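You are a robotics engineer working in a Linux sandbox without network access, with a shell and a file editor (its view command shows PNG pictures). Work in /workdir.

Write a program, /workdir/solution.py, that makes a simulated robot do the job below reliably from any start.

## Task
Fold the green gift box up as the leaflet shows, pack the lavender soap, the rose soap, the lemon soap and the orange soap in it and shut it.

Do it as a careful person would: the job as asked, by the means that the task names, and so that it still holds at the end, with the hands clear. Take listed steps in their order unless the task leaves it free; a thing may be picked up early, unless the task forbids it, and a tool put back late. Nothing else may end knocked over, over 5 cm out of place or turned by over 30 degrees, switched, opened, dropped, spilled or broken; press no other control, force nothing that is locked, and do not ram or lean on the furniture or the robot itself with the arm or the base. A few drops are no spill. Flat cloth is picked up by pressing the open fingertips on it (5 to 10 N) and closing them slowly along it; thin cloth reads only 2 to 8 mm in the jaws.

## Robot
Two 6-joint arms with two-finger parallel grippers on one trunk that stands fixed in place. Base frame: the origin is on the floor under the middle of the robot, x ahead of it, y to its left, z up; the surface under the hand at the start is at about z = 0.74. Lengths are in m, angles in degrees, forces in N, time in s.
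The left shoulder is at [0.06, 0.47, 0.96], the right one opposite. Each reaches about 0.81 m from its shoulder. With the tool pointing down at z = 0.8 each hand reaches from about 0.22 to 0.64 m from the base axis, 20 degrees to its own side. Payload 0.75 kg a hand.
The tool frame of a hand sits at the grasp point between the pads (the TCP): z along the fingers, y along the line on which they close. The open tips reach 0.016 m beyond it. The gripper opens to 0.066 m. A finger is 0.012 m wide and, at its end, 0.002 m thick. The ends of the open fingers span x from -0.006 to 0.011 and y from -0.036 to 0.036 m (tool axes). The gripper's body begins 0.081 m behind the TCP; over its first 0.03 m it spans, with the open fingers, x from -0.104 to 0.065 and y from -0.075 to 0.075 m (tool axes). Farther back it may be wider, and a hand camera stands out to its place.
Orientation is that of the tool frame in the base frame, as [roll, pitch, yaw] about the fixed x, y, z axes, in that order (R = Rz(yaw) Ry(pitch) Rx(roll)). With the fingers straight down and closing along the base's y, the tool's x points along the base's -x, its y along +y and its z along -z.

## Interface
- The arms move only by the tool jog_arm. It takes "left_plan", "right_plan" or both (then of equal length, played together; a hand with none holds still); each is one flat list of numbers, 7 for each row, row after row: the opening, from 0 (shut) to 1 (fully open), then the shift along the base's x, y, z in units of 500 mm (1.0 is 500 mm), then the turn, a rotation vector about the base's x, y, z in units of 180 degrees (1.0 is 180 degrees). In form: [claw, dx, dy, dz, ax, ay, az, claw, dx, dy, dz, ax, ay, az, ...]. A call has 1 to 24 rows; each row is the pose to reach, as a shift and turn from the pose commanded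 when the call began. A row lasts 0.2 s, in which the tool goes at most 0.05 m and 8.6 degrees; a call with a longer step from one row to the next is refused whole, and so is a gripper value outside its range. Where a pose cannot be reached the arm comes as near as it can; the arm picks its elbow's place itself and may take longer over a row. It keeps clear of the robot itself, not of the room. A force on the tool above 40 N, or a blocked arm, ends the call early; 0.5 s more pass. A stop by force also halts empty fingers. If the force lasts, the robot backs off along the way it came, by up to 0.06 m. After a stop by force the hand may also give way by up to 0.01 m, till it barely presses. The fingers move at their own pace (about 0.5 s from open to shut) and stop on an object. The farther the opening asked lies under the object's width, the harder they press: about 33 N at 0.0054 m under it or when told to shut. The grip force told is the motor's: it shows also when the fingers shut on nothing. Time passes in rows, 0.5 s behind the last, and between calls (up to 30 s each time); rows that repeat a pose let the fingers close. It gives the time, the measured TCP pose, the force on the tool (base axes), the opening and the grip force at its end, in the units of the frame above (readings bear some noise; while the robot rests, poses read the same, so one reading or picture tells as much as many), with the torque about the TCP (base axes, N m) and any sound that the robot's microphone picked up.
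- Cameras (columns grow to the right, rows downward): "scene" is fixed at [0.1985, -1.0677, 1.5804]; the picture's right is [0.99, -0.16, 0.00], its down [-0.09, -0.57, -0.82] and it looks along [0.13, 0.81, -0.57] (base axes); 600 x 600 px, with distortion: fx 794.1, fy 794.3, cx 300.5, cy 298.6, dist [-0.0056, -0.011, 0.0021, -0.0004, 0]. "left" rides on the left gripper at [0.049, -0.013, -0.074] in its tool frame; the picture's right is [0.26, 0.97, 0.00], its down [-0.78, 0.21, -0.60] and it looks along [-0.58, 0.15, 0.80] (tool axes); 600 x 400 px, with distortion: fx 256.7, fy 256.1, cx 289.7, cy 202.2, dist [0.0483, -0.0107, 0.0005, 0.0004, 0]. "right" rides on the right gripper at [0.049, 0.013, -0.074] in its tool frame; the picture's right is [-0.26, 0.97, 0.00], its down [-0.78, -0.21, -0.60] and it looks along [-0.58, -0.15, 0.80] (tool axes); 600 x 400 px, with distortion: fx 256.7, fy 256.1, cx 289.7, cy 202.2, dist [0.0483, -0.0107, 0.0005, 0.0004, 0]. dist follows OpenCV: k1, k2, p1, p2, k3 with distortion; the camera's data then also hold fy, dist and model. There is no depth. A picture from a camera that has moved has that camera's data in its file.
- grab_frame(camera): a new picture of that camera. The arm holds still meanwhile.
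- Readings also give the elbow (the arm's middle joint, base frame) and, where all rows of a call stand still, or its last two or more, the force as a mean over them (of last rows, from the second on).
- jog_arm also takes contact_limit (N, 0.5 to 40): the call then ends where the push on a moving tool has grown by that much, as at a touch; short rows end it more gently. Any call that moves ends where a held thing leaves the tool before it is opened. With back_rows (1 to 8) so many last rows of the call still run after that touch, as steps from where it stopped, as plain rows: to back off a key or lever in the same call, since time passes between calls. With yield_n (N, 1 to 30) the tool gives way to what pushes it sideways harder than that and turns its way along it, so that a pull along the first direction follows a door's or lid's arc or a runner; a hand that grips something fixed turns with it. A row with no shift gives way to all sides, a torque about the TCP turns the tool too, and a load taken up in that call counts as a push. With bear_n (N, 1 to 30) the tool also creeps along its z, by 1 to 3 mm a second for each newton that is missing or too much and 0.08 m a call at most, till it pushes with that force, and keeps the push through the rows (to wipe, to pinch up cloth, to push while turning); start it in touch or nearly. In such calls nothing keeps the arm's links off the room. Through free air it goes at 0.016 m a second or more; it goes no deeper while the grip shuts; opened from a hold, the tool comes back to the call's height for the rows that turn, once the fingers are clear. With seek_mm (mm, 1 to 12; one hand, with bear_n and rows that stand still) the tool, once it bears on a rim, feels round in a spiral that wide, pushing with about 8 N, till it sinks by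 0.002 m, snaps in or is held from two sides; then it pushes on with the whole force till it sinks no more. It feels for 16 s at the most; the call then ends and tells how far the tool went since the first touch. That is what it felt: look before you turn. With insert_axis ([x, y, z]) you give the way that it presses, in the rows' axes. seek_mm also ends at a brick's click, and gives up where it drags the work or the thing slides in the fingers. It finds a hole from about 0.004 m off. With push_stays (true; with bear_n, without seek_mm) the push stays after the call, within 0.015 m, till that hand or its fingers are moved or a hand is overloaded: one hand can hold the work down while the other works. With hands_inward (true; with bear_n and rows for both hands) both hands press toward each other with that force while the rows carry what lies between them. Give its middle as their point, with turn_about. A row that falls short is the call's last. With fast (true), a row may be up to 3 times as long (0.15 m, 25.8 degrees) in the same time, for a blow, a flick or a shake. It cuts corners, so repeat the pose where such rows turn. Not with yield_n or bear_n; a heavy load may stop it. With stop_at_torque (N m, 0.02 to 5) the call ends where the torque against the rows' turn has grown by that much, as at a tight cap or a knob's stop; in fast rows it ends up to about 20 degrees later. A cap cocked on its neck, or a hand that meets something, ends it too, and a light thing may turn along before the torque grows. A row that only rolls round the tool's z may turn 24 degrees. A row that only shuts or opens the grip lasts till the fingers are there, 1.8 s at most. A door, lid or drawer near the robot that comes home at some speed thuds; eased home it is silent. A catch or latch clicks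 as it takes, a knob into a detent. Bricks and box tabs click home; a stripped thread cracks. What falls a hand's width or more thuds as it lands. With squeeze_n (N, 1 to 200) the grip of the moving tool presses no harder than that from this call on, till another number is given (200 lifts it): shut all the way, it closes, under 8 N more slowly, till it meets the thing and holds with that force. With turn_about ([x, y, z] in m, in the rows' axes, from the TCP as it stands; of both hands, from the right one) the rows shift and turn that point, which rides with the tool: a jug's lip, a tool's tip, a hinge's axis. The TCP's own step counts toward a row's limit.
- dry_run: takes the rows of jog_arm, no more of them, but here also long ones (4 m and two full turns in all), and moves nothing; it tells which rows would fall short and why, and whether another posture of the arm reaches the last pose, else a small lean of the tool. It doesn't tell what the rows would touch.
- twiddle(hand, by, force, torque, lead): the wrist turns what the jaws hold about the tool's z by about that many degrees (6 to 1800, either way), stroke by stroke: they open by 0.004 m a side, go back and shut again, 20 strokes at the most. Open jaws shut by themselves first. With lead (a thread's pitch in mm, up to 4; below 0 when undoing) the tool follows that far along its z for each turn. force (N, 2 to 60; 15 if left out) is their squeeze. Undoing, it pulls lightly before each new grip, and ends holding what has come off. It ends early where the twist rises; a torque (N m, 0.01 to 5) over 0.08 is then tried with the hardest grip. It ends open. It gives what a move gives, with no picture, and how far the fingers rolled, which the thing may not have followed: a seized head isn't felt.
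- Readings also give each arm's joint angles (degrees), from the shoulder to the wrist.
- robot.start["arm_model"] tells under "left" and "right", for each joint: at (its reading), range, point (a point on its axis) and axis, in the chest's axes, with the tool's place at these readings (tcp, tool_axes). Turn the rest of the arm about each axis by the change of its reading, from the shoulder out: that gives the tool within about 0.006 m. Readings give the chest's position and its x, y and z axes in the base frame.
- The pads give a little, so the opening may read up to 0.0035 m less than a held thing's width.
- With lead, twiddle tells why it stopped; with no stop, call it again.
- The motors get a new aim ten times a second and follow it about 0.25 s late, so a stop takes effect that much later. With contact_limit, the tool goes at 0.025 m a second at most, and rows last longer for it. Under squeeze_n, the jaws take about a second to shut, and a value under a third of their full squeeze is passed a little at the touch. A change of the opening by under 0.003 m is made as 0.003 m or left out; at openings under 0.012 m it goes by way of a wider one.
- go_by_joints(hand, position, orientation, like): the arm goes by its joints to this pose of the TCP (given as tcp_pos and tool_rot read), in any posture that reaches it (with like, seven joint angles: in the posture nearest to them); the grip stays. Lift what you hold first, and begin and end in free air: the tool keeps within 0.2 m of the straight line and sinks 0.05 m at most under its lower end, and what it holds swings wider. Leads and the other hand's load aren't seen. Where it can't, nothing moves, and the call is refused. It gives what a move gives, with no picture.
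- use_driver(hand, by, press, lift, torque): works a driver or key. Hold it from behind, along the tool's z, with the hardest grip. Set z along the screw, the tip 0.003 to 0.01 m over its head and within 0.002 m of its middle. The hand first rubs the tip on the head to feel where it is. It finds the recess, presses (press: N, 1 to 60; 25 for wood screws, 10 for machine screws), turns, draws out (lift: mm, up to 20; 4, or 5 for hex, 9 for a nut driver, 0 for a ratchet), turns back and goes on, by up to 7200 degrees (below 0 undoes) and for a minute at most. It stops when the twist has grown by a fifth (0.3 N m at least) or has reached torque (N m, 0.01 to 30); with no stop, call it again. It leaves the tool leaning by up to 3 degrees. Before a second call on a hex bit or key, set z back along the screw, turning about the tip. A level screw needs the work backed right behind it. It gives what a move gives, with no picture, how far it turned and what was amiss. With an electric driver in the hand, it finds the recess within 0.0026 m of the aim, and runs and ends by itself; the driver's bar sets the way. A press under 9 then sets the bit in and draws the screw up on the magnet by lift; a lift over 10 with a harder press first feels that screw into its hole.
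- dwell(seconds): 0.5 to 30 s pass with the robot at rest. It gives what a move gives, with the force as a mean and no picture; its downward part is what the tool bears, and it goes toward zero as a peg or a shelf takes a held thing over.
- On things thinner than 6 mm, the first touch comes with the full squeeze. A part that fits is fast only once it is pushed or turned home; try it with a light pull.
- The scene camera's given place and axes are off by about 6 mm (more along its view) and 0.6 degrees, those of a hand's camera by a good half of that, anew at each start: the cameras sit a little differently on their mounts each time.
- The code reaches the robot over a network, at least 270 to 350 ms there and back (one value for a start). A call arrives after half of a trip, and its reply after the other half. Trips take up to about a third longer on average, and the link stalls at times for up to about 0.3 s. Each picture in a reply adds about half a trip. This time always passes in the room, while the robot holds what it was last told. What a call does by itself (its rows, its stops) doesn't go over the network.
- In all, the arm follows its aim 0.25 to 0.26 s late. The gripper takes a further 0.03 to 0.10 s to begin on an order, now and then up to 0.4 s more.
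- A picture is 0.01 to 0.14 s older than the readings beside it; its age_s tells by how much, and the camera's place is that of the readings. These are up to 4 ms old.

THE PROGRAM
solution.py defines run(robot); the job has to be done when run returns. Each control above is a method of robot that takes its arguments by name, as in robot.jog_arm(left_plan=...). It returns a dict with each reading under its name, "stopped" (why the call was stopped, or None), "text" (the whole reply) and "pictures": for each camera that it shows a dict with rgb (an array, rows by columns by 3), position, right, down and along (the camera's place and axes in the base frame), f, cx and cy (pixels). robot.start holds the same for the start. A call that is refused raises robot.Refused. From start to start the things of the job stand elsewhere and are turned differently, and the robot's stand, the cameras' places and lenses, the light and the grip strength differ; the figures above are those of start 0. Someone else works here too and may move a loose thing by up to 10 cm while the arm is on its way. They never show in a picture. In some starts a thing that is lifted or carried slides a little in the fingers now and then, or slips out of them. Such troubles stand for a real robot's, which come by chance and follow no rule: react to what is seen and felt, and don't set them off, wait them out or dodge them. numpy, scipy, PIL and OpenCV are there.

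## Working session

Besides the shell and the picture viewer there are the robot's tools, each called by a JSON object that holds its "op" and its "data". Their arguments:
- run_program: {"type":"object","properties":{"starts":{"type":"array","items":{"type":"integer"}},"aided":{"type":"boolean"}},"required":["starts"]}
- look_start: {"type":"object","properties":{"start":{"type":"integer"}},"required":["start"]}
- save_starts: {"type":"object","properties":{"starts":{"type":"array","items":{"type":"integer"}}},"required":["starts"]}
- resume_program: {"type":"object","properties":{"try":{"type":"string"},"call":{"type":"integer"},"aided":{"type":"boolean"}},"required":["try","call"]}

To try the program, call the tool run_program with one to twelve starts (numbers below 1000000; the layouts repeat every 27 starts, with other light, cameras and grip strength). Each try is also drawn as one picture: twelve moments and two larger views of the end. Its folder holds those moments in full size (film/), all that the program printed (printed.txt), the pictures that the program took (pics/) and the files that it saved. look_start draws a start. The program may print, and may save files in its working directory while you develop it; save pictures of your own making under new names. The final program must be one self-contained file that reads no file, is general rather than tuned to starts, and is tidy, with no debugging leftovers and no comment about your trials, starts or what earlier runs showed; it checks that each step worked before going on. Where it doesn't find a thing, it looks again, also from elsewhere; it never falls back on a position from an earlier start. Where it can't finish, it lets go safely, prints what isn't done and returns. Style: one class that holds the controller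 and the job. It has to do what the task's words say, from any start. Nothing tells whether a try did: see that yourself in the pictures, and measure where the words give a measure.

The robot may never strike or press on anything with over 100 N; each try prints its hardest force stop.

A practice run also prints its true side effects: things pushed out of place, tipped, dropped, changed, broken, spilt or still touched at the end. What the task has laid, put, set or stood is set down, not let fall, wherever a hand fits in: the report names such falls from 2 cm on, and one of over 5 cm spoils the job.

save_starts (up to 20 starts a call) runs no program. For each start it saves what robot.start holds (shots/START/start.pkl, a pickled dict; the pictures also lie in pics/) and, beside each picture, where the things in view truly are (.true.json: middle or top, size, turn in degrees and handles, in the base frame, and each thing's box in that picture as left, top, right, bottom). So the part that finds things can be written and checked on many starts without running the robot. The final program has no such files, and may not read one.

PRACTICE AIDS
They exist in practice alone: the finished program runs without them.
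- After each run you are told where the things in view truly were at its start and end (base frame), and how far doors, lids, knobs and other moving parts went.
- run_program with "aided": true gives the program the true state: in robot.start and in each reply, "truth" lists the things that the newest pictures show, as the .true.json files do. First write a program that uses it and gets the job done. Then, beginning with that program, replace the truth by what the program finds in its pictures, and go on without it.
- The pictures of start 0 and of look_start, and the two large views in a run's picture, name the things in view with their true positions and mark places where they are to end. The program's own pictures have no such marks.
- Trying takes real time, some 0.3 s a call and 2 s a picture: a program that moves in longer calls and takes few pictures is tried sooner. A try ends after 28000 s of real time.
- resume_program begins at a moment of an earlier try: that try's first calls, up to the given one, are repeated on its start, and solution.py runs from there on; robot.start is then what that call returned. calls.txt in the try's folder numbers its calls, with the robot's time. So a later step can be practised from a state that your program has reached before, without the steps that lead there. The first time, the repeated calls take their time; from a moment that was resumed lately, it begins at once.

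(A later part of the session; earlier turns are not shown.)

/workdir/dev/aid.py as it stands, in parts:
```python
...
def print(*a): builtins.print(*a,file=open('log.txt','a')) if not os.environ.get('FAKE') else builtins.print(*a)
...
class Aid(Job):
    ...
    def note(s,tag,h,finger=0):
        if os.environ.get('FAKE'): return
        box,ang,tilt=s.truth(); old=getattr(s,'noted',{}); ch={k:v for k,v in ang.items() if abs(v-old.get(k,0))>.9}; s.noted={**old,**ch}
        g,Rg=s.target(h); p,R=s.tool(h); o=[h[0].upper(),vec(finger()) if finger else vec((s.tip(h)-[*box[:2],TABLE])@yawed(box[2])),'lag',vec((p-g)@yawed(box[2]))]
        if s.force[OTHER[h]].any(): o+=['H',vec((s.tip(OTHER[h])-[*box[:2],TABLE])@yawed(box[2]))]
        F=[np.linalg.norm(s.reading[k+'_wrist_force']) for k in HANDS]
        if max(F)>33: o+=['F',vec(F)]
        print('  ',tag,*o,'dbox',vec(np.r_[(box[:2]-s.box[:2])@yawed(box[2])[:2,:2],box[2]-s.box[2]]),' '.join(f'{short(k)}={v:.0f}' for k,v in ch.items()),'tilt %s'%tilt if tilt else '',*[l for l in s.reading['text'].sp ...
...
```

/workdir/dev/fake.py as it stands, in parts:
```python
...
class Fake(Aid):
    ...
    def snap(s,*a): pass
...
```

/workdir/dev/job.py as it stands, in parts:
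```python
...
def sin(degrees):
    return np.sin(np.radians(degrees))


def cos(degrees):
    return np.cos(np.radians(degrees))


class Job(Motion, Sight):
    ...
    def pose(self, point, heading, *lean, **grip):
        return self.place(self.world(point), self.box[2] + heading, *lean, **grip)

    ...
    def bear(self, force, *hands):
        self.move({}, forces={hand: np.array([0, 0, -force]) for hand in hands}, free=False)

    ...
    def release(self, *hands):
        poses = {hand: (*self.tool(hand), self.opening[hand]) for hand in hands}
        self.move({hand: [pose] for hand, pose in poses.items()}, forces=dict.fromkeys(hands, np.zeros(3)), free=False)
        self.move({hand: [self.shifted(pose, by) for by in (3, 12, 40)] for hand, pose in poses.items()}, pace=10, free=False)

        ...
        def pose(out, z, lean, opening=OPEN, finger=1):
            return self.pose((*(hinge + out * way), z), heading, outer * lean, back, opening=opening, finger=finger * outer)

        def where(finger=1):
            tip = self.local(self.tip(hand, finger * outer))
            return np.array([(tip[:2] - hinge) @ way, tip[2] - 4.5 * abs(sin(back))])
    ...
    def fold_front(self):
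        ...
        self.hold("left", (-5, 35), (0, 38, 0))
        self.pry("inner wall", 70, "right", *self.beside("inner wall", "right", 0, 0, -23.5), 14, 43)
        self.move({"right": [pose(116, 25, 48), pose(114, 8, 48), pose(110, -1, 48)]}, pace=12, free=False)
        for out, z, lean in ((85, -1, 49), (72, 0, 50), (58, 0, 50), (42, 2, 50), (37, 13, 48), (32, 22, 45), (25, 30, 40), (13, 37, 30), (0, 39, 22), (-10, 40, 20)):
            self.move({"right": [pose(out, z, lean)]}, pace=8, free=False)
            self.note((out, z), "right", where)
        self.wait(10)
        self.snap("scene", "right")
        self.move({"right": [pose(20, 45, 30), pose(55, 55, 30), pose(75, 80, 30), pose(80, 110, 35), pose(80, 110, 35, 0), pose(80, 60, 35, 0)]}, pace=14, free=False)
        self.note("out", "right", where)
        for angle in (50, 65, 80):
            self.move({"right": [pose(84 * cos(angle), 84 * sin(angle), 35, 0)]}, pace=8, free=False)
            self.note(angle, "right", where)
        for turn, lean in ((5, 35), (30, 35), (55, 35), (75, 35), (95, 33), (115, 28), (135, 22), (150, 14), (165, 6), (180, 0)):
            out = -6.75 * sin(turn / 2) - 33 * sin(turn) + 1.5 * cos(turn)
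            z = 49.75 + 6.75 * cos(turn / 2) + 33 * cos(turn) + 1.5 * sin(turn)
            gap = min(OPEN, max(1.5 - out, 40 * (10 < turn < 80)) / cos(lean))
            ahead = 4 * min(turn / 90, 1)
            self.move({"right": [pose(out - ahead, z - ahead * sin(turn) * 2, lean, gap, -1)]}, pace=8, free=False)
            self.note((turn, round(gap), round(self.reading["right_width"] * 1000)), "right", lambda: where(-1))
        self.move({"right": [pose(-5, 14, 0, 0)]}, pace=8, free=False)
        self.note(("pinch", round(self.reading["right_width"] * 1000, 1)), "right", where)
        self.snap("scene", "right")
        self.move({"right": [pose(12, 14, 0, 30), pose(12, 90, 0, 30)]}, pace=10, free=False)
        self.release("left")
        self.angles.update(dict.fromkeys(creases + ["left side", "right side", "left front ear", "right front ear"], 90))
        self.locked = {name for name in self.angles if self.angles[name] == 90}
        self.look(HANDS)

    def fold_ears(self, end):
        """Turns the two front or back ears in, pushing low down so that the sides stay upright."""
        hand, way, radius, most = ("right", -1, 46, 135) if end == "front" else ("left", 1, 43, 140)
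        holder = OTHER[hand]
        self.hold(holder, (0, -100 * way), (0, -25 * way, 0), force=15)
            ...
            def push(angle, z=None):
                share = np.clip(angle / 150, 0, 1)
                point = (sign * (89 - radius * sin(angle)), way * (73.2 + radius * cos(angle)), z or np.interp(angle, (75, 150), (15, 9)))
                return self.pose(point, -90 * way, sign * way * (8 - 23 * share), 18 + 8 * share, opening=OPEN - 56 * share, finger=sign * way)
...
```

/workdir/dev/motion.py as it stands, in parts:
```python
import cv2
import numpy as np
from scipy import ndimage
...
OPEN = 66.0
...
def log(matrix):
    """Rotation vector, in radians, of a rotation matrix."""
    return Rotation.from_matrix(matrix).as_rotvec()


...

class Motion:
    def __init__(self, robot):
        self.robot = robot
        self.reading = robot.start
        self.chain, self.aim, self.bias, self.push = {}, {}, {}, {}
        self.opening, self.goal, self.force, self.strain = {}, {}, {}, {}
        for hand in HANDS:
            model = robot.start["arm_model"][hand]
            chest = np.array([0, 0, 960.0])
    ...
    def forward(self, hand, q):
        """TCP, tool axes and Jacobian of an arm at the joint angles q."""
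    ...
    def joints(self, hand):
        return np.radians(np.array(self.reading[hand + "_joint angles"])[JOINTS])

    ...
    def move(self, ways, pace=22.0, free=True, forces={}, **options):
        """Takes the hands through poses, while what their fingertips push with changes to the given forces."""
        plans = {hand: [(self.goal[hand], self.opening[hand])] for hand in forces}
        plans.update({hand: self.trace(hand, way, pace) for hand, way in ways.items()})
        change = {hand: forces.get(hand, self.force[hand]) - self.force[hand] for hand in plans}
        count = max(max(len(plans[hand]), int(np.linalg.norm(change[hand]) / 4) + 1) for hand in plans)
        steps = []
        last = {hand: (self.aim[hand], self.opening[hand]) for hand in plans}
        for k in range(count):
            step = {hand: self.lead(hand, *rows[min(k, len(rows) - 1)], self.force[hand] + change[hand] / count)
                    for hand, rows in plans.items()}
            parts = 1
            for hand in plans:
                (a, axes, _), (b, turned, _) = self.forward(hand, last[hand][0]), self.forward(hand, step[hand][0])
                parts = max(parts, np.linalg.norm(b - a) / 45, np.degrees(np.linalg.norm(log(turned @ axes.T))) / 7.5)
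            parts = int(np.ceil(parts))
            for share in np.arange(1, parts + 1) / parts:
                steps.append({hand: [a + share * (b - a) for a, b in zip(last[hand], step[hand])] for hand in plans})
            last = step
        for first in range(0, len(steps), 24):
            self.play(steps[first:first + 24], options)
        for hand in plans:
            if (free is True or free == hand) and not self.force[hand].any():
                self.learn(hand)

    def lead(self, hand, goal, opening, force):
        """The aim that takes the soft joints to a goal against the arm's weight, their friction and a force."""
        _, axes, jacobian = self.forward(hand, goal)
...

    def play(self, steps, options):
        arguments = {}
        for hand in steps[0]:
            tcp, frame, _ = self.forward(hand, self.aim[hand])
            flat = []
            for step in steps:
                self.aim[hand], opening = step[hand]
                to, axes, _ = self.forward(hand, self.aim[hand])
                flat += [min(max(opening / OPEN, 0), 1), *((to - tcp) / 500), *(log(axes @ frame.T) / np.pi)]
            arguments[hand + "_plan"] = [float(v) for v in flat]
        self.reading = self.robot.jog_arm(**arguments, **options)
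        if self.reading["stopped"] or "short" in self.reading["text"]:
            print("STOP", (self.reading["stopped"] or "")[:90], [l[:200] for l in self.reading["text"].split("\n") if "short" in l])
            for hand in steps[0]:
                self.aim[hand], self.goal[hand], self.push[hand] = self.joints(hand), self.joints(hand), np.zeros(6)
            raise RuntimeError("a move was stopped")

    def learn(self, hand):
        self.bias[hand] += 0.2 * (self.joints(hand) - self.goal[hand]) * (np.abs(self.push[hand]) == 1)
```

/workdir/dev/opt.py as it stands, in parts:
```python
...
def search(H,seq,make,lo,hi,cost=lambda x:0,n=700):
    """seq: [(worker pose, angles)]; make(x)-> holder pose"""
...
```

```bash
cd /workdir && cat dev/see.py dev/aid.py dev/build.sh dev/last.sh
```

```text
BOX = slice(0, 3)
OFFSET = {"left": slice(3, 9), "right": slice(9, 15)}
MOUNT = {"left": slice(15, 21), "right": slice(21, 27), "scene": slice(27, 33)}
SPREAD = np.r_[30, 30, 10, [1, 1, 1, 2.5, 2.5, 1.5] * 2, [2.5, 2.5, 2.5, 0.3, 0.3, 0.3] * 2, 5, 5, 8, 0.5, 0.5, 0.5]


class Sight:
    def digest(self, camera, picture):
        """A picture with what is needed of it: colours against the table's, and the card's outline."""
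        image = cv2.GaussianBlur(picture["rgb"].astype(np.float32), (0, 0), 0.8)
        logs = np.log(image + 8)
        light = image.min(2)
        bright = light > np.percentile(light, 85)
        tint = logs - logs[..., 1:2]
        tint -= np.median(tint[bright], 0)
        green = (tint[..., 0] < -0.3) & (tint[..., 2] < -0.1)
        green = ndimage.binary_opening(green, np.ones((3, 3)))
        bare = (np.abs(tint).max(2) < 0.13) & (light > 0.4 * np.median(light[bright]))
        red = image[..., 0]
        slope = np.dstack([cv2.Sobel(red, cv2.CV_32F, 1, 0), cv2.Sobel(red, cv2.CV_32F, 0, 1)]) / 8
        steep = np.linalg.norm(slope, axis=2)
        y, x = np.nonzero(ndimage.binary_dilation(green, iterations=4) & (steep > 4))
        at, normal = np.c_[x, y], slope[y, x] / steep[y, x, None]

        def beside(field, distance):
            return ndimage.map_coordinates(field.astype(np.float32), (at + distance * normal).T[::-1], order=1)

        before, peak, after = beside(steep, -1), steep[y, x], beside(steep, 1)
        keep = (peak > before) & (peak >= after) & (beside(bare, 4) > 0.6) & (beside(green, -4) > 0.6)
        at = (at + normal * (0.5 * (before - after) / (before - 2 * peak + after - 1e-6))[:, None])[keep]
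        step = len(at) // 500 + 1
        view = dict(camera=camera, picture=picture, tint=tint, light=light, green=green, bare=bare)
        view["edges"] = self.rays(view, at[::step])[:, :2] * picture["f"]
        view["normals"] = normal[keep][::step]
        brown = (tint[..., 0] - 1.7 * tint[..., 2] > 0.4) & (tint[..., 0] > -0.2) & (image[..., 0] > 0.15 * np.median(light[bright]))
        brown &= ~ndimage.maximum_filter(ndimage.minimum_filter(brown, 11), 19) & ndimage.maximum_filter(green, 11)
        at = np.argwhere(brown)[:, ::-1]
        view["cuts"] = self.rays(view, at[::len(at) // 300 + 1])[:, :2] * picture["f"]
        view["place"] = np.array(picture["position"]) * 1000
        view["axes"] = rot(log(np.c_[picture["right"], picture["down"], picture["along"]]))
        view["joints"] = self.joints(camera) if camera in HANDS else None
        return view

    def rays(self, view, pixels):
        picture = view["picture"]
        lens = np.array([[picture["f"], 0, picture["cx"]], [0, picture["fy"], picture["cy"]], [0, 0, 1]])
        if not len(pixels):
            return np.zeros((0, 3))
        flat = cv2.undistortPoints(np.asarray(pixels, float)[:, None], lens, np.array(picture["dist"], float))[:, 0]
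        return np.c_[flat, np.ones(len(flat))]

    def camera(self, view, state):
        """Where the camera of a view truly was, and its axes."""
        mount = state[MOUNT[view["camera"]]]
        place, axes = view["place"] + view["axes"] @ mount[:3], view["axes"] @ rot(np.radians(mount[3:]))
        if view["joints"] is not None:
            tcp, frame, _ = self.forward(view["camera"], view["joints"])
            true_tcp, true_frame, _ = self.forward(view["camera"], view["joints"] + np.radians(state[OFFSET[view["camera"]]]))
            turn = true_frame @ frame.T
            place, axes = true_tcp + turn @ (place - tcp), turn @ axes
        return place, axes

    def seen_from(self, view, state, angles):
        """Each panel's turn and shift in the camera's frame."""
        place, axes = self.camera(view, state)
        turn, shift = axes.T @ yawed(state[2]), axes.T @ ([*state[:2], TABLE] - place)
        return {name: (turn @ frame, turn @ origin + shift) for name, (frame, origin) in folded(angles).items()}

    def depths(self, panels, rays):
        """How far ahead each of a camera's rays meets the first panel."""
        first = np.full(len(rays), np.inf)
        for name, (frame, shift) in panels.items():
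            planes = SLABS[name][0]
            normals = planes[:, :3] @ frame.T
            rate = normals @ rays.T
            depth = (planes[:, 3] + normals @ shift)[:, None] / (rate + 1e-12)
            enter, leave = np.where(rate < 0, depth, 0).max(0), np.where(rate < 0, np.inf, depth).min(0)
            first = np.minimum(first, np.where(enter < leave, enter, np.inf))
        return first

    def covered(self, panels, rays):
        return self.depths(panels, rays) < np.inf

    def lines(self, view, panels, kind):
        """The panels' outline (kind 1) or cut faces (kind 2) as a camera would see them: owner, point, pixel, normal."""
        focus = view["picture"]["f"]
        owners = np.concatenate([np.full(len(SLABS[name][kind]), k) for k, name in enumerate(panels)])
        rim = np.vstack([SLABS[name][kind] for name in panels])
        points, ways = self.moved(panels, owners, rim[:, :3]), self.moved(panels, owners, rim[:, :3] + rim[:, 3:])
        keep = points[:, 2] > 0.45 * np.linalg.norm(points, axis=1)
        owners, rim, points, rays, ways = owners[keep], rim[keep], points[keep], (points / points[:, 2:])[keep], (ways / ways[:, 2:])[keep]
        normals = np.cross(ways - rays, [0, 0, 1])
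        normals /= np.linalg.norm(normals, axis=1)[:, None] + 1e-12
        if kind == 1:
            ahead, behind = (self.covered(panels, rays + normals * sign * 0.25 / focus) for sign in (1, -1))
            normals[ahead] *= -1
            keep = ahead != behind
        else:
            keep = self.depths(panels, rays) > points[:, 2] - 2
        return owners[keep], rim[keep, :3], rays[keep, :2] * focus, normals[keep, :2]

    def matches(self, view, panels, scale):
        """Pairs the edges and cut faces in a picture with the nearest ones of the panels."""
        found = []
        for kind, seen, facing, worth in ((1, view["edges"], view["normals"], 1), (2, view["cuts"], 0 * view["cuts"], 0.4)):
            owners, points, pixels, normals = self.lines(view, panels, kind)
            if len(pixels) and len(seen):
                stretch = (15 + 2 * scale) * (kind == 1)
                apart, nearest = cKDTree(np.c_[pixels, stretch * normals]).query(np.c_[seen, stretch * facing])
                found.append((seen, owners[nearest], points[nearest], normals[nearest],
                              worth * (apart < 10 + 3 * scale), np.full(len(seen), scale + 2.0 * (kind == 2))))
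        return [np.concatenate(part) for part in zip(*found)]

    def moved(self, panels, owners, points):
        frames, shifts = (np.array(part)[owners] for part in zip(*panels.values()))
        return np.einsum("nij,nj->ni", frames, points) + shifts

    def fit(self, views, loose, scales=(25, 12, 6, 3, 1.5, 1, 1)):
        """Fits the box's place, the arms' and cameras' errors and the loose creases to the outlines seen."""
        size = len(self.state)
        prior = np.r_[self.state, [self.angles.get(name, 0) for name in loose]]
        trust = block_diag(np.linalg.inv(self.doubt), np.diag([spread ** -2.0 for spread in loose.values()]).reshape(len(loose), len(loose)))

        def panels(view, values):
            return self.seen_from(view, values, {**self.angles, **dict(zip(loose, values[size:]))})

        values = prior.copy()
        for scale in np.repeat(scales, 2):
            known, pull, agreed = trust.copy(), trust @ (prior - values), 0
            for view in views:
                matches = self.matches(view, panels(view, values), scale)
                if not matches:
                    continue
                seen, owners, points, normals, worth, width = matches

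                def miss(trial):
                    at = self.moved(panels(view, trial), owners, points)
                    return np.sum((seen - at[:, :2] / at[:, 2:] * view["picture"]["f"]) * normals, 1)

                error, slopes = miss(values), np.zeros((len(seen), len(values)))
                indices = np.arange(len(values))
                for k in np.r_[indices[BOX], indices[MOUNT[view["camera"]]], indices[OFFSET.get(view["camera"], slice(0))], indices[size:]]:
                    slopes[:, k] = (error - miss(values + 0.02 * (indices == k))) / 0.02
                weight = worth / (1 + (error / width) ** 2) ** 2 / (12 * min(scale, 3) ** 2)
                known += slopes.T @ (slopes * weight[:, None])
                pull += slopes.T @ (error * weight)
                agreed += np.sum((np.abs(error) < 1.5 * width) & (worth > 0))
            values += np.linalg.solve(known, pull)
        doubt = np.linalg.inv(known)
        return values[:size], doubt[:size, :size], dict(zip(loose, values[size:])), agreed

    def feel(self, hand, point, height):
        """Takes in that a point of a hand, given in its tool frame, is at a known height."""
        tcp, frame, jacobian = self.forward(hand, self.joints(hand) + np.radians(self.state[OFFSET[hand]]))
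        slope = np.zeros(len(self.state))
        slope[OFFSET[hand]] = np.radians(jacobian[2] + np.cross(jacobian[3:].T, frame @ point)[:, 2])
        gain = self.doubt @ slope / (slope @ self.doubt @ slope + 0.5 ** 2)
        miss = height - (tcp + frame @ point)[2]
        self.state = self.state + gain * miss
        self.doubt = self.doubt - np.outer(gain, slope @ self.doubt)
        return miss

    def misfit(self, views, state, angles):
        """The share of the card's pixels that a state and crease angles do not explain."""
        wrong = total = 1
        for view in views:
            y, x = np.nonzero((view["green"] | view["bare"])[::5, ::5])
            green = view["green"][y * 5, x * 5]
            covered = self.covered(self.seen_from(view, state, angles), self.rays(view, np.c_[x, y] * 5))
            wrong, total = wrong + np.sum(green != covered), total + np.sum(green | covered)
        return wrong / total

    def grab(self, camera):
        return self.digest(camera, self.robot.grab_frame(camera=camera)["pictures"][camera])

    def look(self, cameras, guesses=({},), spread=12, moved=8):
        """Finds the box anew, and the creases named in the guesses, starting from each guess in turn."""
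        views = [self.grab(camera) for camera in cameras]
        self.doubt[BOX, BOX] += np.diag([moved, moved, moved / 4]) ** 2
        self.doubt[3:15, 3:15] += np.eye(12) * 0.05 ** 2
        before, results = self.angles, []
        for guess in guesses:
            self.angles = {**before, **guess}
            loose = {name: 6 for name, angle in before.items() if angle > 3 and name not in self.locked}
            state, doubt, angles, agreed = self.fit(views, {**loose, **dict.fromkeys(guess, spread)})
            results.append((self.misfit(views, state, {**before, **angles}), state, doubt, {**before, **angles}, agreed))
        self.wrong, self.state, self.doubt, self.angles, self.agreed = min(results, key=lambda result: result[0])
import json,builtins,pickle,glob,os
def print(*a): builtins.print(*a,file=open('log.txt','a')) if not os.environ.get('FAKE') else builtins.print(*a)
np.set_printoptions(precision=0,suppress=True,linewidth=200)
OFFS={7:{'left':[.3,1.1,-1.3,-2.8,2.2,-.5],'right':[.2,-.2,.5,.8,-1.2,-1.2]},0:{'left':[1,-1.5,1.1,-1,-2.3,.7],'right':[2.2,.8,-.3,-4.8,-1.3,-1.7]}}
def short(n): return ''.join(w[0] for w in n.split())
def vec(v): return ','.join('%d'%round(x) for x in v)
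class Aid(Job):
    def truth(s):
        T={t['name'][15:]:t for t in s.reading['truth'] if 'gift' in t['name']}
        ang=dict(getattr(s,'tang',{})); ang.update({k:t['now'] for k,t in T.items() if 'now' in t}); s.tang=ang
        F=folded(ang); A=[];B=[]
        if len(T)<4: return s.box,ang,None
        for k,t in T.items():
            if 'pivot' in t and k in('front wall','back wall','left side','right side','lid','lid flap','inner wall'):
                R,sh=F[k]; A.append((R@[*PANELS[k][1],0]+sh)[:2]); B.append(np.array(t['pivot'][:2])*1000)
        if '' in T: A.append([0,0]); B.append(np.array(T['']['centre'][:2])*1000)
        A=np.array(A)@[1,1j]; B=np.array(B)@[1,1j]; r=np.sum((B-B.mean())*np.conj(A-A.mean())); r/=abs(r); c=B.mean()-r*A.mean()
        return np.array([c.real,c.imag,np.degrees(np.angle(r))]),ang,T.get('',{}).get('tilt')
    def look(s,cams,guesses=({},),**k):
        pre=(s.state.copy(),s.doubt.copy(),dict(s.angles),set(s.locked)); s.pics=[]
        Job.look(s,cams,guesses,**k)
        box,ang,tilt=s.truth(); s.kept=getattr(s,'kept',0)+1
        pickle.dump(dict(cams=cams,pics=s.pics,guesses=guesses,k=k,pre=pre,read={k:v for k,v in s.reading.items() if k not in('pictures','text')},truth=(box,ang,tilt)),open('v%03d.pkl'%s.kept,'wb')); s.pics=[]
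        print('LOOK',s.kept,vec(s.box),'err',vec(s.box-box),'n',s.agreed,'wrong %.2f'%s.wrong,' '.join(f'{short(k)}={s.angles.get(k,0):.0f}/{ang.get(k,0):.0f}' for k in PANELS if k not in s.locked and max(abs(s.angles.get(k,0)),abs(ang.get(k,0)))>3),'tilt %s'%tilt if tilt else '')
    def digest(s,cam,pic):
        s.pics=getattr(s,'pics',[])[-3:]+[pic]; return Job.digest(s,cam,pic)
    def angs(s,a): return ' '.join(f'{short(k)}={v:.0f}' for k,v in a.items() if abs(v)>1)
    def note(s,tag,h,finger=0):
        if os.environ.get('FAKE'): return
        box,ang,tilt=s.truth(); old=getattr(s,'noted',{}); ch={k:v for k,v in ang.items() if abs(v-old.get(k,0))>.9}; s.noted={**old,**ch}
        g,Rg=s.target(h); p,R=s.tool(h); o=[h[0].upper(),vec(finger()) if finger else vec((s.tip(h)-[*box[:2],TABLE])@yawed(box[2])),'lag',vec((p-g)@yawed(box[2]))]
        if s.force[OTHER[h]].any(): o+=['H',vec((s.tip(OTHER[h])-[*box[:2],TABLE])@yawed(box[2]))]
        F=[np.linalg.norm(s.reading[k+'_wrist_force']) for k in HANDS]
        if max(F)>33: o+=['F',vec(F)]
        print('  ',tag,*o,'dbox',vec(np.r_[(box[:2]-s.box[:2])@yawed(box[2])[:2,:2],box[2]-s.box[2]]),' '.join(f'{short(k)}={v:.0f}' for k,v in ch.items()),'tilt %s'%tilt if tilt else '',*[l for l in s.reading['text'].split('\n') if 'sound' in l.lower() or 'click' in l.lower()])
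    def snap(s,*cams):
        for c in cams or ('scene',): s.robot.grab_frame(camera=c)
def run(robot):
    if robot.start['time_s']>0:
        f=max(glob.glob('/workdir/runs/*/st_%.1f.pkl'%robot.start['time_s'])); s=Aid.__new__(Aid); s.__dict__=pickle.load(open(f,'rb')); s.robot=robot; s.reading=robot.start; s.locked=getattr(s,'locked',set())
    else:
        s=Aid(robot); s.stage=0
        s.state[BOX]=s.truth()[0]
    for f in s.stages()[s.stage:LAST]:
        print('==',f.__name__)
        try: f()
        except Exception:
            import traceback; print(traceback.format_exc()[-700:]); break
        s.stage+=1; s.snap(); s.reading=robot.dwell(seconds=.5)
        print('== saved',s.stage,'t',s.reading['time_s'])
        pickle.dump({k:v for k,v in s.__dict__.items() if k not in('robot','reading')},open('st_%.1f.pkl'%s.reading['time_s'],'wb'))
cd /workdir; (cat dev/motion.py dev/geo.py dev/see.py dev/job.py dev/aid.py; echo "LAST=${1:-99}") > solution.py
cd /workdir; d=${2:-$(ls -d runs/* | tail -1)}; echo $d; cut -c1-${1:-200} $d/log.txt; for t in $(grep '== saved' $d/log.txt | awk '{print $5}'); do grep " $(printf %.1f $t) s dwell" $d/calls.txt; done
```

```bash
cd /workdir && sh dev/last.sh 200 && cat dev/fake.py dev/check.py dev/ov.py && ls start0 start0/pics pics | head -30
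```

```text
runs/035_start7
== front
LOOK 15 397,12,8 err -3,5,0 n 374 wrong 0.00 ls=83/82 lfe=84/84 lbe=87/88 rs=81/80 rfe=86/86 rbe=93/94 
   preload R 66,0 lag 2,3,1 H -5,35,5 dbox 2,-3,0  
   9 R 63,11 lag 4,3,3 H -4,33,5 dbox 3,-1,1 fw=4 wt=3 iw=3 
   17 R 60,21 lag 4,4,4 H -4,32,5 dbox 3,-1,1 wt=9 iw=9 
   26 R 58,29 lag 5,4,4 H -4,32,5 dbox 3,-1,1 wt=13 iw=13 
   34 R 54,34 lag 3,3,0 H -5,32,5 dbox 3,-1,1 fw=8 wt=15 iw=14 
   43 R 49,36 lag -2,3,-7 H -5,32,5 dbox 3,-1,1 fw=13 wt=16 
   52 R 45,40 lag -6,5,-12 H -6,32,5 dbox 3,-1,1 fw=19 wt=14 iw=11 
   60 R 40,47 lag -7,6,-14 H -5,32,5 dbox 3,-1,0 fw=25 wt=13 
   (85, -1) R 91,2 lag 6,-6,2 H -5,32,4 dbox 3,-2,0 fw=6 wt=2 iw=0 
   (72, 0) R 74,2 lag 4,-2,2 H -5,32,4 dbox 3,-2,0 fw=8 
   (58, 0) R 59,1 lag 3,-1,1 H -5,32,4 dbox 3,-2,0 fw=12 wt=3 
   (42, 2) R 43,2 lag 1,-1,0 H -5,32,5 dbox 3,-2,0 fw=16 wt=5 iw=2 
   (37, 13) R 37,12 lag 1,0,-1 H -5,31,5 dbox 3,-1,1 fw=22 wt=7 iw=4 
   (32, 22) R 35,18 lag 1,-3,-4 H -5,31,5 dbox 3,-1,0 fw=29 
   (25, 30) R 29,26 lag 1,-4,-4 H -5,32,4 dbox 3,-1,0 fw=41 wt=4 iw=1 
   (13, 37) R 17,35 lag 2,-4,-2 H -5,32,4 dbox 3,-1,0 fw=59 
   (0, 39) R 4,38 lag 3,-4,-1 H -5,31,4 dbox 3,-1,0 fw=77 rfe=87 lfe=87 
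   (-10, 40) R -4,39 lag 3,-5,-1 H -5,33,4 dbox 3,-1,0 ls=82 fw=91 wt=3 rfe=91 lfe=91 
   out R 81,62 lag 1,-1,2 H -5,32,4 dbox 3,0,1 fw=52 rfe=86 lfe=84 
   50 R 53,65 lag 1,1,0 H -5,32,4 dbox 3,0,1  
   65 R 36,76 lag 0,-1,0 H -5,32,4 dbox 3,0,1 fw=62 
   80 R 16,82 lag 1,-2,0 H -5,32,4 dbox 3,0,1 fw=74 lfe=86 
   (5, 4, 3) R -1,89 lag 1,0,0 H -6,32,4 dbox 3,0,1 fw=86 wt=5 rfe=89 lfe=89 
   (30, 49, 49) R -17,87 lag 2,-1,2 H -5,32,4 dbox 3,0,1 ls=81 fw=91 wt=12 iw=8 rfe=95 lfe=95 
   (55, 49, 49) R -31,76 lag 2,-1,4 H -5,33,4 dbox 3,0,1 fw=93 wt=28 iw=13 rfe=109 lfe=111 
   (75, 49, 49) R -40,65 lag 3,1,6 H -5,33,4 dbox 4,0,1 wt=52 
   (95, 47, 46) R -43,57 lag 3,1,12 H -5,32,4 dbox 4,1,1 ls=82 wt=55 iw=26 rs=82 rfe=111 
   (115, 43, 43) R -44,53 lag 5,4,19 H -5,32,4 dbox 4,1,1 ls=84 fw=92 wt=54 iw=36 rs=84 lfe=110 
   (135, 35, 39) R -43,50 lag 5,6,24 H -4,32,4 dbox 4,1,1 wt=46 iw=51 rfe=109 lfe=109 
   (150, 27, 34) R -40,47 lag 5,8,26 H -4,32,5 dbox 4,1,1 ls=85 fw=91 wt=26 iw=80 rs=85 rfe=105 lfe=105 
STOP stopped in row 4 (right hand): the held thing left the tool; the commanded pose is now the []
raceback (most recent call last):
  File "solution.py", line 760, in run
    try: f()
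         ~^^
  File "solution.py", line 712, in front
    self.fold_front()
    ~~~~~~~~~~~~~~~^^
  File "solution.py", line 644, in fold_front
    self.move({"right": [pose(out - ahead, z - ahead * sin(turn) * 2, lean, gap, -1)]}, pace=8, free=False)
    ~~~~~~~~~^^^^^^^^^^^^^^^^^^^^^^^^^^^^^^^^^^^^^^^^^^^^^^^^^^^^^^^^^^^^^^^^^^^^^^^^^^^^^^^^^^^^^^^^^^^^^^
  File "solution.py", line 137, in move
    self.play(steps[first:first + 24], options)
    ~~~~~~~~~^^^^^^^^^^^^^^^^^^^^^^^^^^^^^^^^^^
  File "solution.py", line 178, in play
    raise RuntimeError("a move was stopped")
RuntimeError: a move was stopped

import os,sys,types; os.environ['FAKE']='1'
for f in ('motion','geo','see','check','job','aid'): exec(open(f'dev/{f}.py').read())
class Fake(Aid):
    def joints(s,h): return s.goal[h] if h in s.goal else Motion.joints(s,h)
    def learn(s,h): pass
    def wait(s,t): pass
    def snap(s,*a): pass
    def anchor(s,h,p,R): s.goal[h]=s.aim[h]=s.inverse(h,p,R,s.joints(h))
    def play(s,steps,o):
        for h in steps[0]: s.aim[h]=steps[-1][h][0]; s.reading[h+'_width']=steps[-1][h][1]/1000
    def look(s,h,g=({},),**k): s.angles.update(g[0]); s.flush('look')
    def touch(s,*a): pass
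    def flush(s,tag):
        if s.worst: print('  ',tag,{k:v for k,v in s.worst.items() if v[0]<(25 if k=='hh' else 15)})
        s.worst={}
    def move(s,ways,pace=22,free=True,**o):
        rows={h:s.trace(h,w,pace) for h,w in ways.items()}; n=max(map(len,rows.values()),default=1)
        fr=sys._getframe(1)
        for k in sorted(set(range(0,n,2))|{n-1}):
            st={h:rows[h][min(k,len(rows[h])-1)] if h in rows else (s.goal[h],s.opening[h]) for h in HANDS}
            for key,v in clear(s,{h:(*s.forward(h,q)[:2],w) for h,(q,w) in st.items()},s.angles,{h:q for h,(q,w) in st.items()}).items():
                if v<s.worst.get(key,[999])[0]: s.worst[key]=(round(v),fr.f_lineno)
        Motion.move(s,ways,pace,free,**o)
AFTER={'far':{'right side':83},'near':{'left side':83},'ears':{f'{a} {b} ear':83 for a in HANDS for b in('front','back')},'front':{'front wall':90,'wall top':90,'inner wall':90},'wings':{'left lid wing':83,'right lid wing':83},'flap':{'lid flap':83},'back':{'back wall':50,'lid':20}}
s=Fake(types.SimpleNamespace(start=pickle.load(open('shots/7/start.pkl','rb')))); s.box[:]=np.array([328,10,-23.]); s.angles={}; s.worst={}
first=sys.argv[1] if len(sys.argv)>1 else None; real=clear
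for f in s.stages():
    if first==f.__name__: first=None
    clear=real if first is None else (lambda *a:{})
    if first is None: print('==',f.__name__)
    f(); s.flush('end'); s.angles.update(AFTER.get(f.__name__,{}))
from scipy.spatial import cKDTree
def _box(x,y,z,d=9):
    g=[np.linspace(a,b,max(2,int(abs(b-a)/d)+2)) for a,b in (x,y,z)]
    P=np.stack(np.meshgrid(*g,indexing='ij'),-1); m=np.ones(P.shape[:3],bool); m[1:-1,1:-1,1:-1]=False
    return P[m]
def _finger(t):
    return [(x,y,16-t) for x in np.linspace(max(-30,-1-.364*t),min(28,8+.176*t),3) for y in (.096*t,min(27,2+.477*t))]
_FING=np.array([p for t in range(0,88,4) for p in _finger(t)])
def _body(h):
    c=-13 if h=='left' else 13
    return np.vstack([_box((-35,20),(-75,75),(-100,-72)),_box((45,65),(c-14,c+14),(-97,-75)),_box((20,45),(c-8,c+8),(-110,-95)),_box((-115,-60),(-21,21),(-140,-90)),_box((-60,-35),(-15,15),(-130,-105)),_box((-32,28),(-30,30),(-235,-100),12)])
_BODY={h:_body(h) for h in HANDS}
def cloud(h,pose,q=None,s=None):
    p,R,w=pose
    f=np.vstack([(_FING+[0,w/2,0])*[1,k,1] for k in (1,-1)])@R.T+p
    b=_BODY[h]@R.T+p
    if q is not None:
        wr=p-200*R[:,2]; ax=s.forward(h,q)[2][3:,3]; ax=ax*np.sign(ax@(np.array([60,470 if h=='left' else -470,1100])-wr))
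        e1=np.cross(ax,[0,0,1]); e1/=np.linalg.norm(e1); e2=np.cross(ax,e1)
        b=np.vstack([b]+[wr+np.arange(-20,300,20)[:,None]*ax+30*(np.cos(a)*e1+np.sin(a)*e2) for a in np.arange(8)*np.pi/4])
    return f,b
def _fill(o):
    o=np.array(o,np.float32); lo,hi=o.min(0),o.max(0)
    g=[(u,v) for u in np.arange(lo[0],hi[0],7) for v in np.arange(lo[1],hi[1],7) if cv2.pointPolygonTest(o,(float(u),float(v)),False)>0]
    e=[a+(b-a)*k for a,b in zip(o,np.roll(o,1,0)) for k in np.arange(0,1,4/np.linalg.norm(b-a))]
    P=np.array(g+e); return np.c_[P,0*P[:,0]]
_PAN={n:_fill(p[3]) for n,p in PANELS.items()}
def boxcloud(s,angles,skip=()):
    return np.vstack([s.world(_PAN[n]@R.T+t) for n,(R,t) in folded(angles).items() if n not in skip])
def platform(P):
    d=np.maximum(np.c_[P[:,0]-175,0*P[:,0],np.maximum(P[:,2]-850,780-P[:,2])],0); return np.linalg.norm(d,axis=1).min()
def reach(h,pose): return 600-np.linalg.norm(pose[0]-200*pose[1][:,2]-[60,470 if h=='left' else -470,960])
def clear(s,poses,angles,qs=None):
    """clearances: hands, and for each hand reach, platform, body to card/table"""
    C={h:cloud(h,p,qs and qs[h],s) for h,p in poses.items()}; out={}
    if len(C)==2: out['hh']=cKDTree(np.vstack(C['left'])).query(np.vstack(C['right']))[0].min()
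    T=cKDTree(boxcloud(s,angles))
    for h,(f,b) in C.items():
        out[h[0]+'reach']=reach(h,poses[h]); out[h[0]+'plat']=platform(np.vstack([f,b])); out[h[0]+'body']=min(T.query(b)[0].min(),b[:,2].min()-TABLE)
        if qs: out[h[0]+'j5']=abs(np.degrees(qs[h][4]))
    return out
"""overlay of saved looks: python3 dev/ov.py RUN n n ... (red: truth with fitted offsets, yellow: fit, dots: edges)"""
import pickle,types,sys,glob,os
from PIL import Image
os.environ['FAKE']='1'
for f in ('motion','geo','see'): exec(open(f'dev/{f}.py').read())
np.set_printoptions(precision=1,suppress=True,linewidth=200)
class S(Motion,Sight):
    def grab(s,c): return s.digest(c,s.queue.pop(0))
def load(run,n):
    d=pickle.load(open(glob.glob(f'runs/{run}*/v{int(n):03d}.pkl')[0],'rb')); st=int(glob.glob(f'runs/{run}*')[0].split('start')[1])
    s=S(types.SimpleNamespace(start=pickle.load(open(f'shots/{st%27}/start.pkl','rb')))); s.reading=d['read']
    s.state,s.doubt,s.angles,s.locked=[x.copy() for x in (*d['pre'],set())[:4]]; s.queue=list(d['pics'][-len(d['cams']):]); return s,d
if __name__=='__main__':
  T=[]
  for n in sys.argv[2:]:
    s,d=load(sys.argv[1],n); s.look(d['cams'],d['guesses'],**d['k']); print(n,s.box-d['truth'][0],' '.join(f"{k}={v:.0f}/{d['truth'][1].get(k,0):.0f}" for k,v in s.angles.items()),s.agreed,round(s.wrong,2))
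    for c,p in zip(d['cams'],d['pics'][-len(d['cams']):]):
        v=s.digest(c,p); im=p['rgb'].copy(); im=np.clip(im*(220/np.percentile(im,95)),0,255).astype(np.uint8)
        K=np.array([[p['f'],0,p['cx']],[0,p['fy'],p['cy']],[0,0,1]]); tr=s.state.copy(); tr[BOX]=d['truth'][0]
        for px,col in ((s.lines(v,s.seen_from(v,tr,d['truth'][1]),1)[2],(255,0,0)),(s.lines(v,s.seen_from(v,s.state,s.angles),1)[2],(255,255,0)),(s.lines(v,s.seen_from(v,s.state,s.angles),2)[2],(0,0,255)),(v['cuts'],(255,0,255)),(v['edges'],(0,255,255))):
            if len(px):
                for x,y in cv2.projectPoints(np.c_[px/p['f'],np.ones(len(px))],np.zeros(3),np.zeros(3),K,np.array(p['dist'],float))[0][:,0]:
                    if abs(x)<2e3 and abs(y)<2e3: cv2.circle(im,(int(round(x)),int(round(y))),1,col,-1)
        T.append(cv2.resize(im,(600,400)))
  T+=[0*T[0]]*(len(T)%2 if len(T)>1 else 0)
  Image.fromarray(np.vstack([np.hstack(T[i:i+2]) for i in range(0,len(T),2)])).save('dev/v.png')
pics:

start0:
pics

start0/pics:
000_left.json
000_left.png
000_right.json
000_right.png
000_scene.json
000_scene.png
```

View /workdir/start0/pics/000_scene.png

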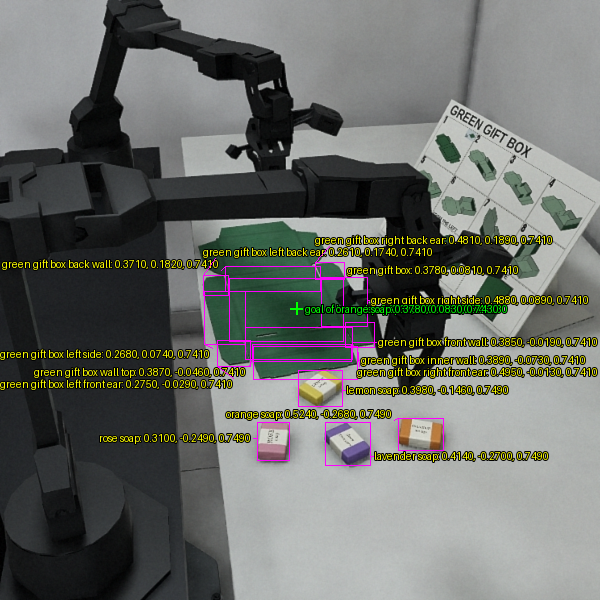

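```bash
cd /workdir && python3 - <<'E'
import re
p='dev/motion.py'; s=open(p).read()
s=s.replace("import cv2\nimport numpy","import re\n\nimport cv2\nimport numpy")
s=s.replace('''        for first in range(0, len(steps), 24):
            self.play(steps[first:first + 24], options)
''','''        while steps:
            steps = steps[self.play(steps[:24], options):]
''')
old=s[s.index('    def play(self, steps, options):'):s.index('    def learn(self, hand):')]
new='''    def play(self, steps, options):
        """Runs rows in one call and tells how many of them are done with."""
        arguments = {}
        for hand in steps[0]:
            tcp, frame, _ = self.forward(hand, self.aim[hand])
            flat = []
            for step in steps:
                self.aim[hand], opening = step[hand]
                to, axes, _ = self.forward(hand, self.aim[hand])
                flat += [min(max(opening / OPEN, 0), 1), *((to - tcp) / 500), *(log(axes @ frame.T) / np.pi)]
            arguments[hand + "_plan"] = [float(v) for v in flat]
        self.reading = self.robot.jog_arm(**arguments, **options)
        why = self.reading["stopped"]
        if not why and "short" not in self.reading["text"]:
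            return len(steps)
        print("STOP", (why or "")[:150], [l[:200] for l in self.reading["text"].split("\\n") if "short" in l])
        row = int(re.search(r"row (\\d+)", why).group(1)) if why and re.search(r"row \\d+", why) else len(steps)
        for hand in steps[0]:
            self.aim[hand] = self.joints(hand) if not why or hand in why else steps[row - 1][hand][0]
        self.adrift = True
        raise Stopped(why or "a row fell short")

'''
s=s.replace(old,new)
s=s.replace('''class Motion:''','''class Stopped(RuntimeError):
    pass


class Motion:''')
s=s.replace('''        while steps:
            steps = steps[self.play(steps[:24], options):]
''','''        try:
            for first in range(0, len(steps), 24):
                self.play(steps[first:first + 24], options)
        except Stopped:
            for hand in plans:
                self.goal[hand], self.push[hand] = self.joints(hand), np.zeros(6)
            raise
''')
s=s.replace('''        """Runs rows in one call and tells how many of them are done with."""\n''','').replace("            return len(steps)\n","            return\n")
open(p,'w').write(s)
p='dev/job.py'; s=open(p).read()
old=s[s.index("        for turn, lean in ((5, 35)"):s.index('        self.release("left")\n        self.angles.update(dict.fromkeys(creases')]
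new='''        for turn, lean in ((5, 35), (30, 35), (55, 35), (75, 35), (95, 33), (115, 28), (135, 22), (150, 14), (165, 6), (180, 0)):
            out = -6.75 * sin(turn / 2) - 36 * sin(turn) + 1.5 * cos(turn)
            z = 49.75 + 6.75 * cos(turn / 2) + 36 * cos(turn) + 1.5 * sin(turn)
            gap = min(OPEN, max(1.5 - out, 40 * (10 < turn < 80)) / cos(lean))
            ahead, down = 4 * min(turn / 90, 1), np.interp(turn, (60, 110, 150, 180), (0, 8, 8, 3))
            try:
                self.move({"right": [pose(out - ahead, z - ahead * sin(turn) * 2, lean, gap, -1)]}, pace=8, free=False, forces={"right": np.array([0, 0, -down])})
            except Stopped:
                pass
            self.note((turn, round(gap), round(self.reading["right_width"] * 1000)), "right", lambda: where(-1))
        self.move({"right": [pose(-4, 14, 0, 0)]}, pace=8, free=False)
        self.note(("pinch", round(self.reading["right_width"] * 1000, 1)), "right", where)
        for force in (6, 10, 14, 18):
            self.bear(force, "right")
            self.note((force, round(self.reading["right_width"] * 1000, 1)), "right", where)
        self.snap("scene", "right")
        self.move({"right": [pose(12, 14, 0, 30)]}, pace=10, free=False, forces={"right": np.zeros(3)})
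        self.note("open", "right", where)
        self.move({"right": [pose(12, 90, 0, 30)]}, pace=10, free=False)
'''
s=s.replace(old,new)
open(p,'w').write(s)
E
sh dev/build.sh && python3 dev/fake.py front
```

```text
== front
   look {}
   look {}
   end {}
```

{"op": "resume_program", "data": {"try": "runs/034_start7", "call": 132, "aided": true}}

```text
start 7: the program ran to its end; ended at 449 s after 60 calls; force stops 0; side effects: none; picture: runs/036_start7/film.png
truly, at the start (base frame, m): green gift box middle [0.328, 0.01, 0.741], turned -23.0 degrees; lavender soap middle [0.302, -0.336, 0.749], turned -40.0 degrees; green gift box inside top [0.329, 0.012, 0.743], turned -23.0 degrees; rose soap middle [0.541, -0.19, 0.749], turned -144.0 degrees; lemon soap middle [0.372, -0.245, 0.749], turned -47.0 degrees; orange soap middle [0.435, -0.343, 0.749], turned -50.0 degrees; green gift box left side middle [0.227, 0.054, 0.741], turned to 0.0 degrees (shut 90.0, open 0.0); green gift box front wall middle [0.288, -0.082, 0.741], turned to -0.0 degrees (shut 90.0, open 0.0); green gift box wall top middle [0.278, -0.108, 0.741], turned to -0.0 degrees (shut 90.0, open 0.0); green gift box back wall middle [0.368, 0.103, 0.741], turned to -0.0 degrees (shut 90.0, open 0.0); green gift box inner wall middle [0.267, -0.132, 0.741], turned to 0.0 degrees (shut 90.0, open 0.0); green gift box right side middle [0.43, -0.034, 0.741], turned to 0.0 degrees (shut 90.0, open 0.0); green gift box left back ear middle [0.267, 0.146, 0.741], turned to 0.0 degrees (shut 90.0, open 0.0); green gift box right front ear middle [0.389, -0.128, 0.741], turned to -0.0 degrees (shut 90.0, open 0.0); green gift box right back ear middle [0.47, 0.058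, 0.741], turned to 0.0 degrees (shut 90.0, open 0.0); green gift box lid middle [0.406, 0.19, 0.741], turned to 0.0 degrees (shut 90.0, open 0.0)
truly, at the end (base frame, m): green gift box middle [0.397, 0.032, 0.742], turned 8.0 degrees; lavender soap middle [0.302, -0.336, 0.749], turned -40.0 degrees; green gift box inside top [0.397, 0.034, 0.743], turned 8.0 degrees; rose soap middle [0.541, -0.19, 0.749], turned -144.0 degrees; lemon soap middle [0.372, -0.245, 0.749], turned -47.0 degrees; orange soap middle [0.435, -0.343, 0.749], turned -50.0 degrees; green gift box left lid wing middle [0.272, 0.216, 0.742], turned to 0.1 degrees (shut 90.0, open 0.0); green gift box lid middle [0.372, 0.226, 0.741], turned to 0.0 degrees (shut 90.0, open 0.0); green gift box left back ear middle [0.324, 0.097, 0.77], turned to 88.0 degrees (shut 90.0, open 0.0); green gift box lid flap middle [0.36, 0.317, 0.742], turned to 0.0 degrees (shut 90.0, open 0.0); green gift box back wall middle [0.384, 0.132, 0.741], turned to -0.0 degrees (shut 90.0, open 0.0); green gift box inner wall middle [0.413, -0.085, 0.807], turned to 1.5 degrees (shut 90.0, open 0.0); green gift box right back ear middle [0.452, 0.111, 0.77], turned to 93.3 degrees (shut 90.0, open 0.0); green gift box wall top middle [0.412, -0.075, 0.783], turned to 14.2 degrees (shut 90.0, open 0.0); green gift box left side middle [0.307, 0.02, 0.765], turned to 79.7 degrees (shut 90.0, open 0.0); green gift box left front ear middle [0.346, -0.052, 0.77], turned to 84.4 degrees (shut 90.0, open 0.0)
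truly, parts that move: green gift box left side turns from 90 (shut) to 0 (open) degrees: 0 at the start, 0 to 82.4 on the way, 79.7 at the end; green gift box front wall turns from 90 (shut) to 0 (open) degrees: -0 at the start, -0 to 91.3 on the way, 60.1 at the end; green gift box wall top turns from 90 (shut) to 0 (open) degrees: -0 at the start, -0 to 31.3 on the way, 14.2 at the end; green gift box back wall turns from 90 (shut) to 0 (open) degrees: -0 at the start, -0 to -0 on the way, -0 at the end; green gift box inner wall turns from 90 (shut) to 0 (open) degrees: 0 at the start, -5 to 14.7 on the way, 1.5 at the end; green gift box right side turns from 90 (shut) to 0 (open) degrees: 0 at the start, 0 to 80.4 on the way, 79.6 at the end; green gift box left back ear turns from 90 (shut) to 0 (open) degrees: 0 at the start, 0 to 88.3 on the way, 88 at the end; green gift box right front ear turns from 90 (shut) to 0 (open) degrees: -0 at the start, -0 to 95.7 on the way, 85.5 at the end
```

```bash
cd /workdir && sh dev/last.sh 200 | tail -32
```

```text
   (72, 0) R 73,2 lag 4,-2,2 H -5,32,4 dbox 1,-2,-1 fw=2 wt=13 iw=1 
   (58, 0) R 60,2 lag 4,-2,2 H -5,32,4 dbox 1,-2,-1 fw=5 wt=16 iw=2 
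   (42, 2) R 44,2 lag 2,-2,0 H -5,32,4 dbox 1,-2,-1 fw=8 wt=19 iw=4 
   (37, 13) R 41,7 lag 2,-4,-6 H -5,32,4 dbox 1,-2,-1 fw=13 
   (32, 22) R 38,17 lag 2,-5,-5 H -5,32,4 dbox 1,-2,-1 fw=25 wt=17 iw=1 
   (25, 30) R 30,26 lag 2,-5,-4 H -5,32,4 dbox 1,-1,0 fw=39 wt=14 
   (13, 37) R 18,35 lag 4,-5,-2 H -5,32,4 dbox 1,-1,0 fw=59 
   (0, 39) R 5,39 lag 4,-5,0 H -4,32,4 dbox 1,-1,0 fw=77 rfe=87 lfe=87 
   (-10, 40) R -4,39 lag 4,-6,-1 H -4,32,5 dbox 1,-1,0 ls=82 fw=91 rfe=92 lfe=92 
   out R 81,62 lag 1,-1,2 H -5,32,4 dbox 2,0,-1 fw=52 rfe=86 lfe=84 
   50 R 54,65 lag 1,0,0 H -5,32,4 dbox 2,0,-1  
   65 R 36,76 lag 0,-1,0 H -5,32,4 dbox 2,0,0 fw=57 
   80 R 16,83 lag 1,-1,0 H -5,32,4 dbox 2,0,-1 fw=70 lfe=85 
   (5, 4, 4) R -1,93 lag 1,-1,1 H -5,33,4 dbox 2,0,0 fw=81 wt=16 rfe=88 lfe=88 
   (30, 49, 49) R -20,88 lag 1,1,1 H -5,33,4 dbox 2,0,0 fw=64 wt=14 rfe=86 lfe=84 
   (55, 49, 48) R -37,84 lag 2,3,10 H -5,33,3 dbox 2,0,0 ls=80 fw=80 rfe=87 lfe=87 
   (75, 49, 49) R -40,57 lag 1,-2,-3 H -5,33,3 dbox 2,0,-1 wt=13 
   (95, 51, 52) R -42,36 lag 0,-3,-8 H -5,33,3 dbox 2,0,0 fw=54 rfe=86 lfe=84 
   (115, 46, 47) R -36,27 lag 1,-7,-5 H -5,32,3 dbox 2,0,0 fw=50 wt=20 iw=4 
   (135, 37, 37) R -28,20 lag 3,-8,-3 H -5,32,3 dbox 3,1,0 fw=53 wt=18 iw=3 
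   (150, 28, 29) R -22,14 lag 3,-8,-2 H -4,32,4 dbox 3,1,0 fw=62 wt=15 iw=2 
   (165, 19, 20) R -18,12 lag 2,-4,-2 H -4,32,4 dbox 3,1,0 fw=71 wt=10 iw=-1 
   (180, 10, 10) R -9,11 lag 2,-4,-3 H -4,31,4 dbox 3,1,0 fw=77 rfe=87 lfe=87 
   ('pinch', 2.2) R -5,12 lag 2,2,-2 H -4,32,4 dbox 3,1,0 fw=86 wt=2 iw=-5 rfe=89 lfe=89 
   (6, 2.2) R -5,12 lag 2,2,-2 H -4,32,4 dbox 3,1,0  
   (10, 2.2) R -4,13 lag 2,1,-1 H -4,32,4 dbox 3,1,0  
   (14, 2.2) R -4,13 lag 2,1,-1 H -4,32,4 dbox 3,1,0  
   (18, 2.2) R -4,12 lag 2,1,-2 H -4,32,4 dbox 3,1,0  
   open R 14,15 lag 3,-2,1 H -5,32,4 dbox 3,0,0 fw=64 wt=17 iw=2 rfe=86 lfe=84 
LOOK 16 388,13,7 err -10,-18,0 n 89 wrong 0.20 lbe=87/88 rbe=93/93 
== saved 5 t 449.2
192 449.2 s dwell
```

```bash
cd /workdir && python3 - <<'E'
p='dev/job.py'; s=open(p).read()
s=s.replace("pose(80, 110, 35), pose(80, 110, 35, 0), pose(80, 60, 35, 0)]","pose(80, 110, 35), pose(80, 95, 35, 55, -1), pose(80, 50, 35, 55, -1)]")
s=s.replace("""[pose(84 * cos(angle), 84 * sin(angle), 35, 0)]}, pace=8, free=False)
            self.note(angle, "right", where)""","""[pose(84 * cos(angle), 84 * sin(angle), 35, 55, -1)]}, pace=8, free=False)
            self.note(angle, "right", lambda: where(-1))""")
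s=s.replace("- 36 * sin(turn)","- 33 * sin(turn)").replace("+ 36 * cos(turn)","+ 33 * cos(turn)")
s=s.replace("gap = min(OPEN, max(1.5 - out, 40 * (10 < turn < 80)) / cos(lean))","gap = 55 if turn < 100 else (np.interp(turn, (140, 180), (10, 2)) - out) / cos(lean)")
open(p,'w').write(s)
E
sh dev/build.sh && python3 dev/fake.py front
```

```text
== front
   look {}
   look {}
   end {}
```

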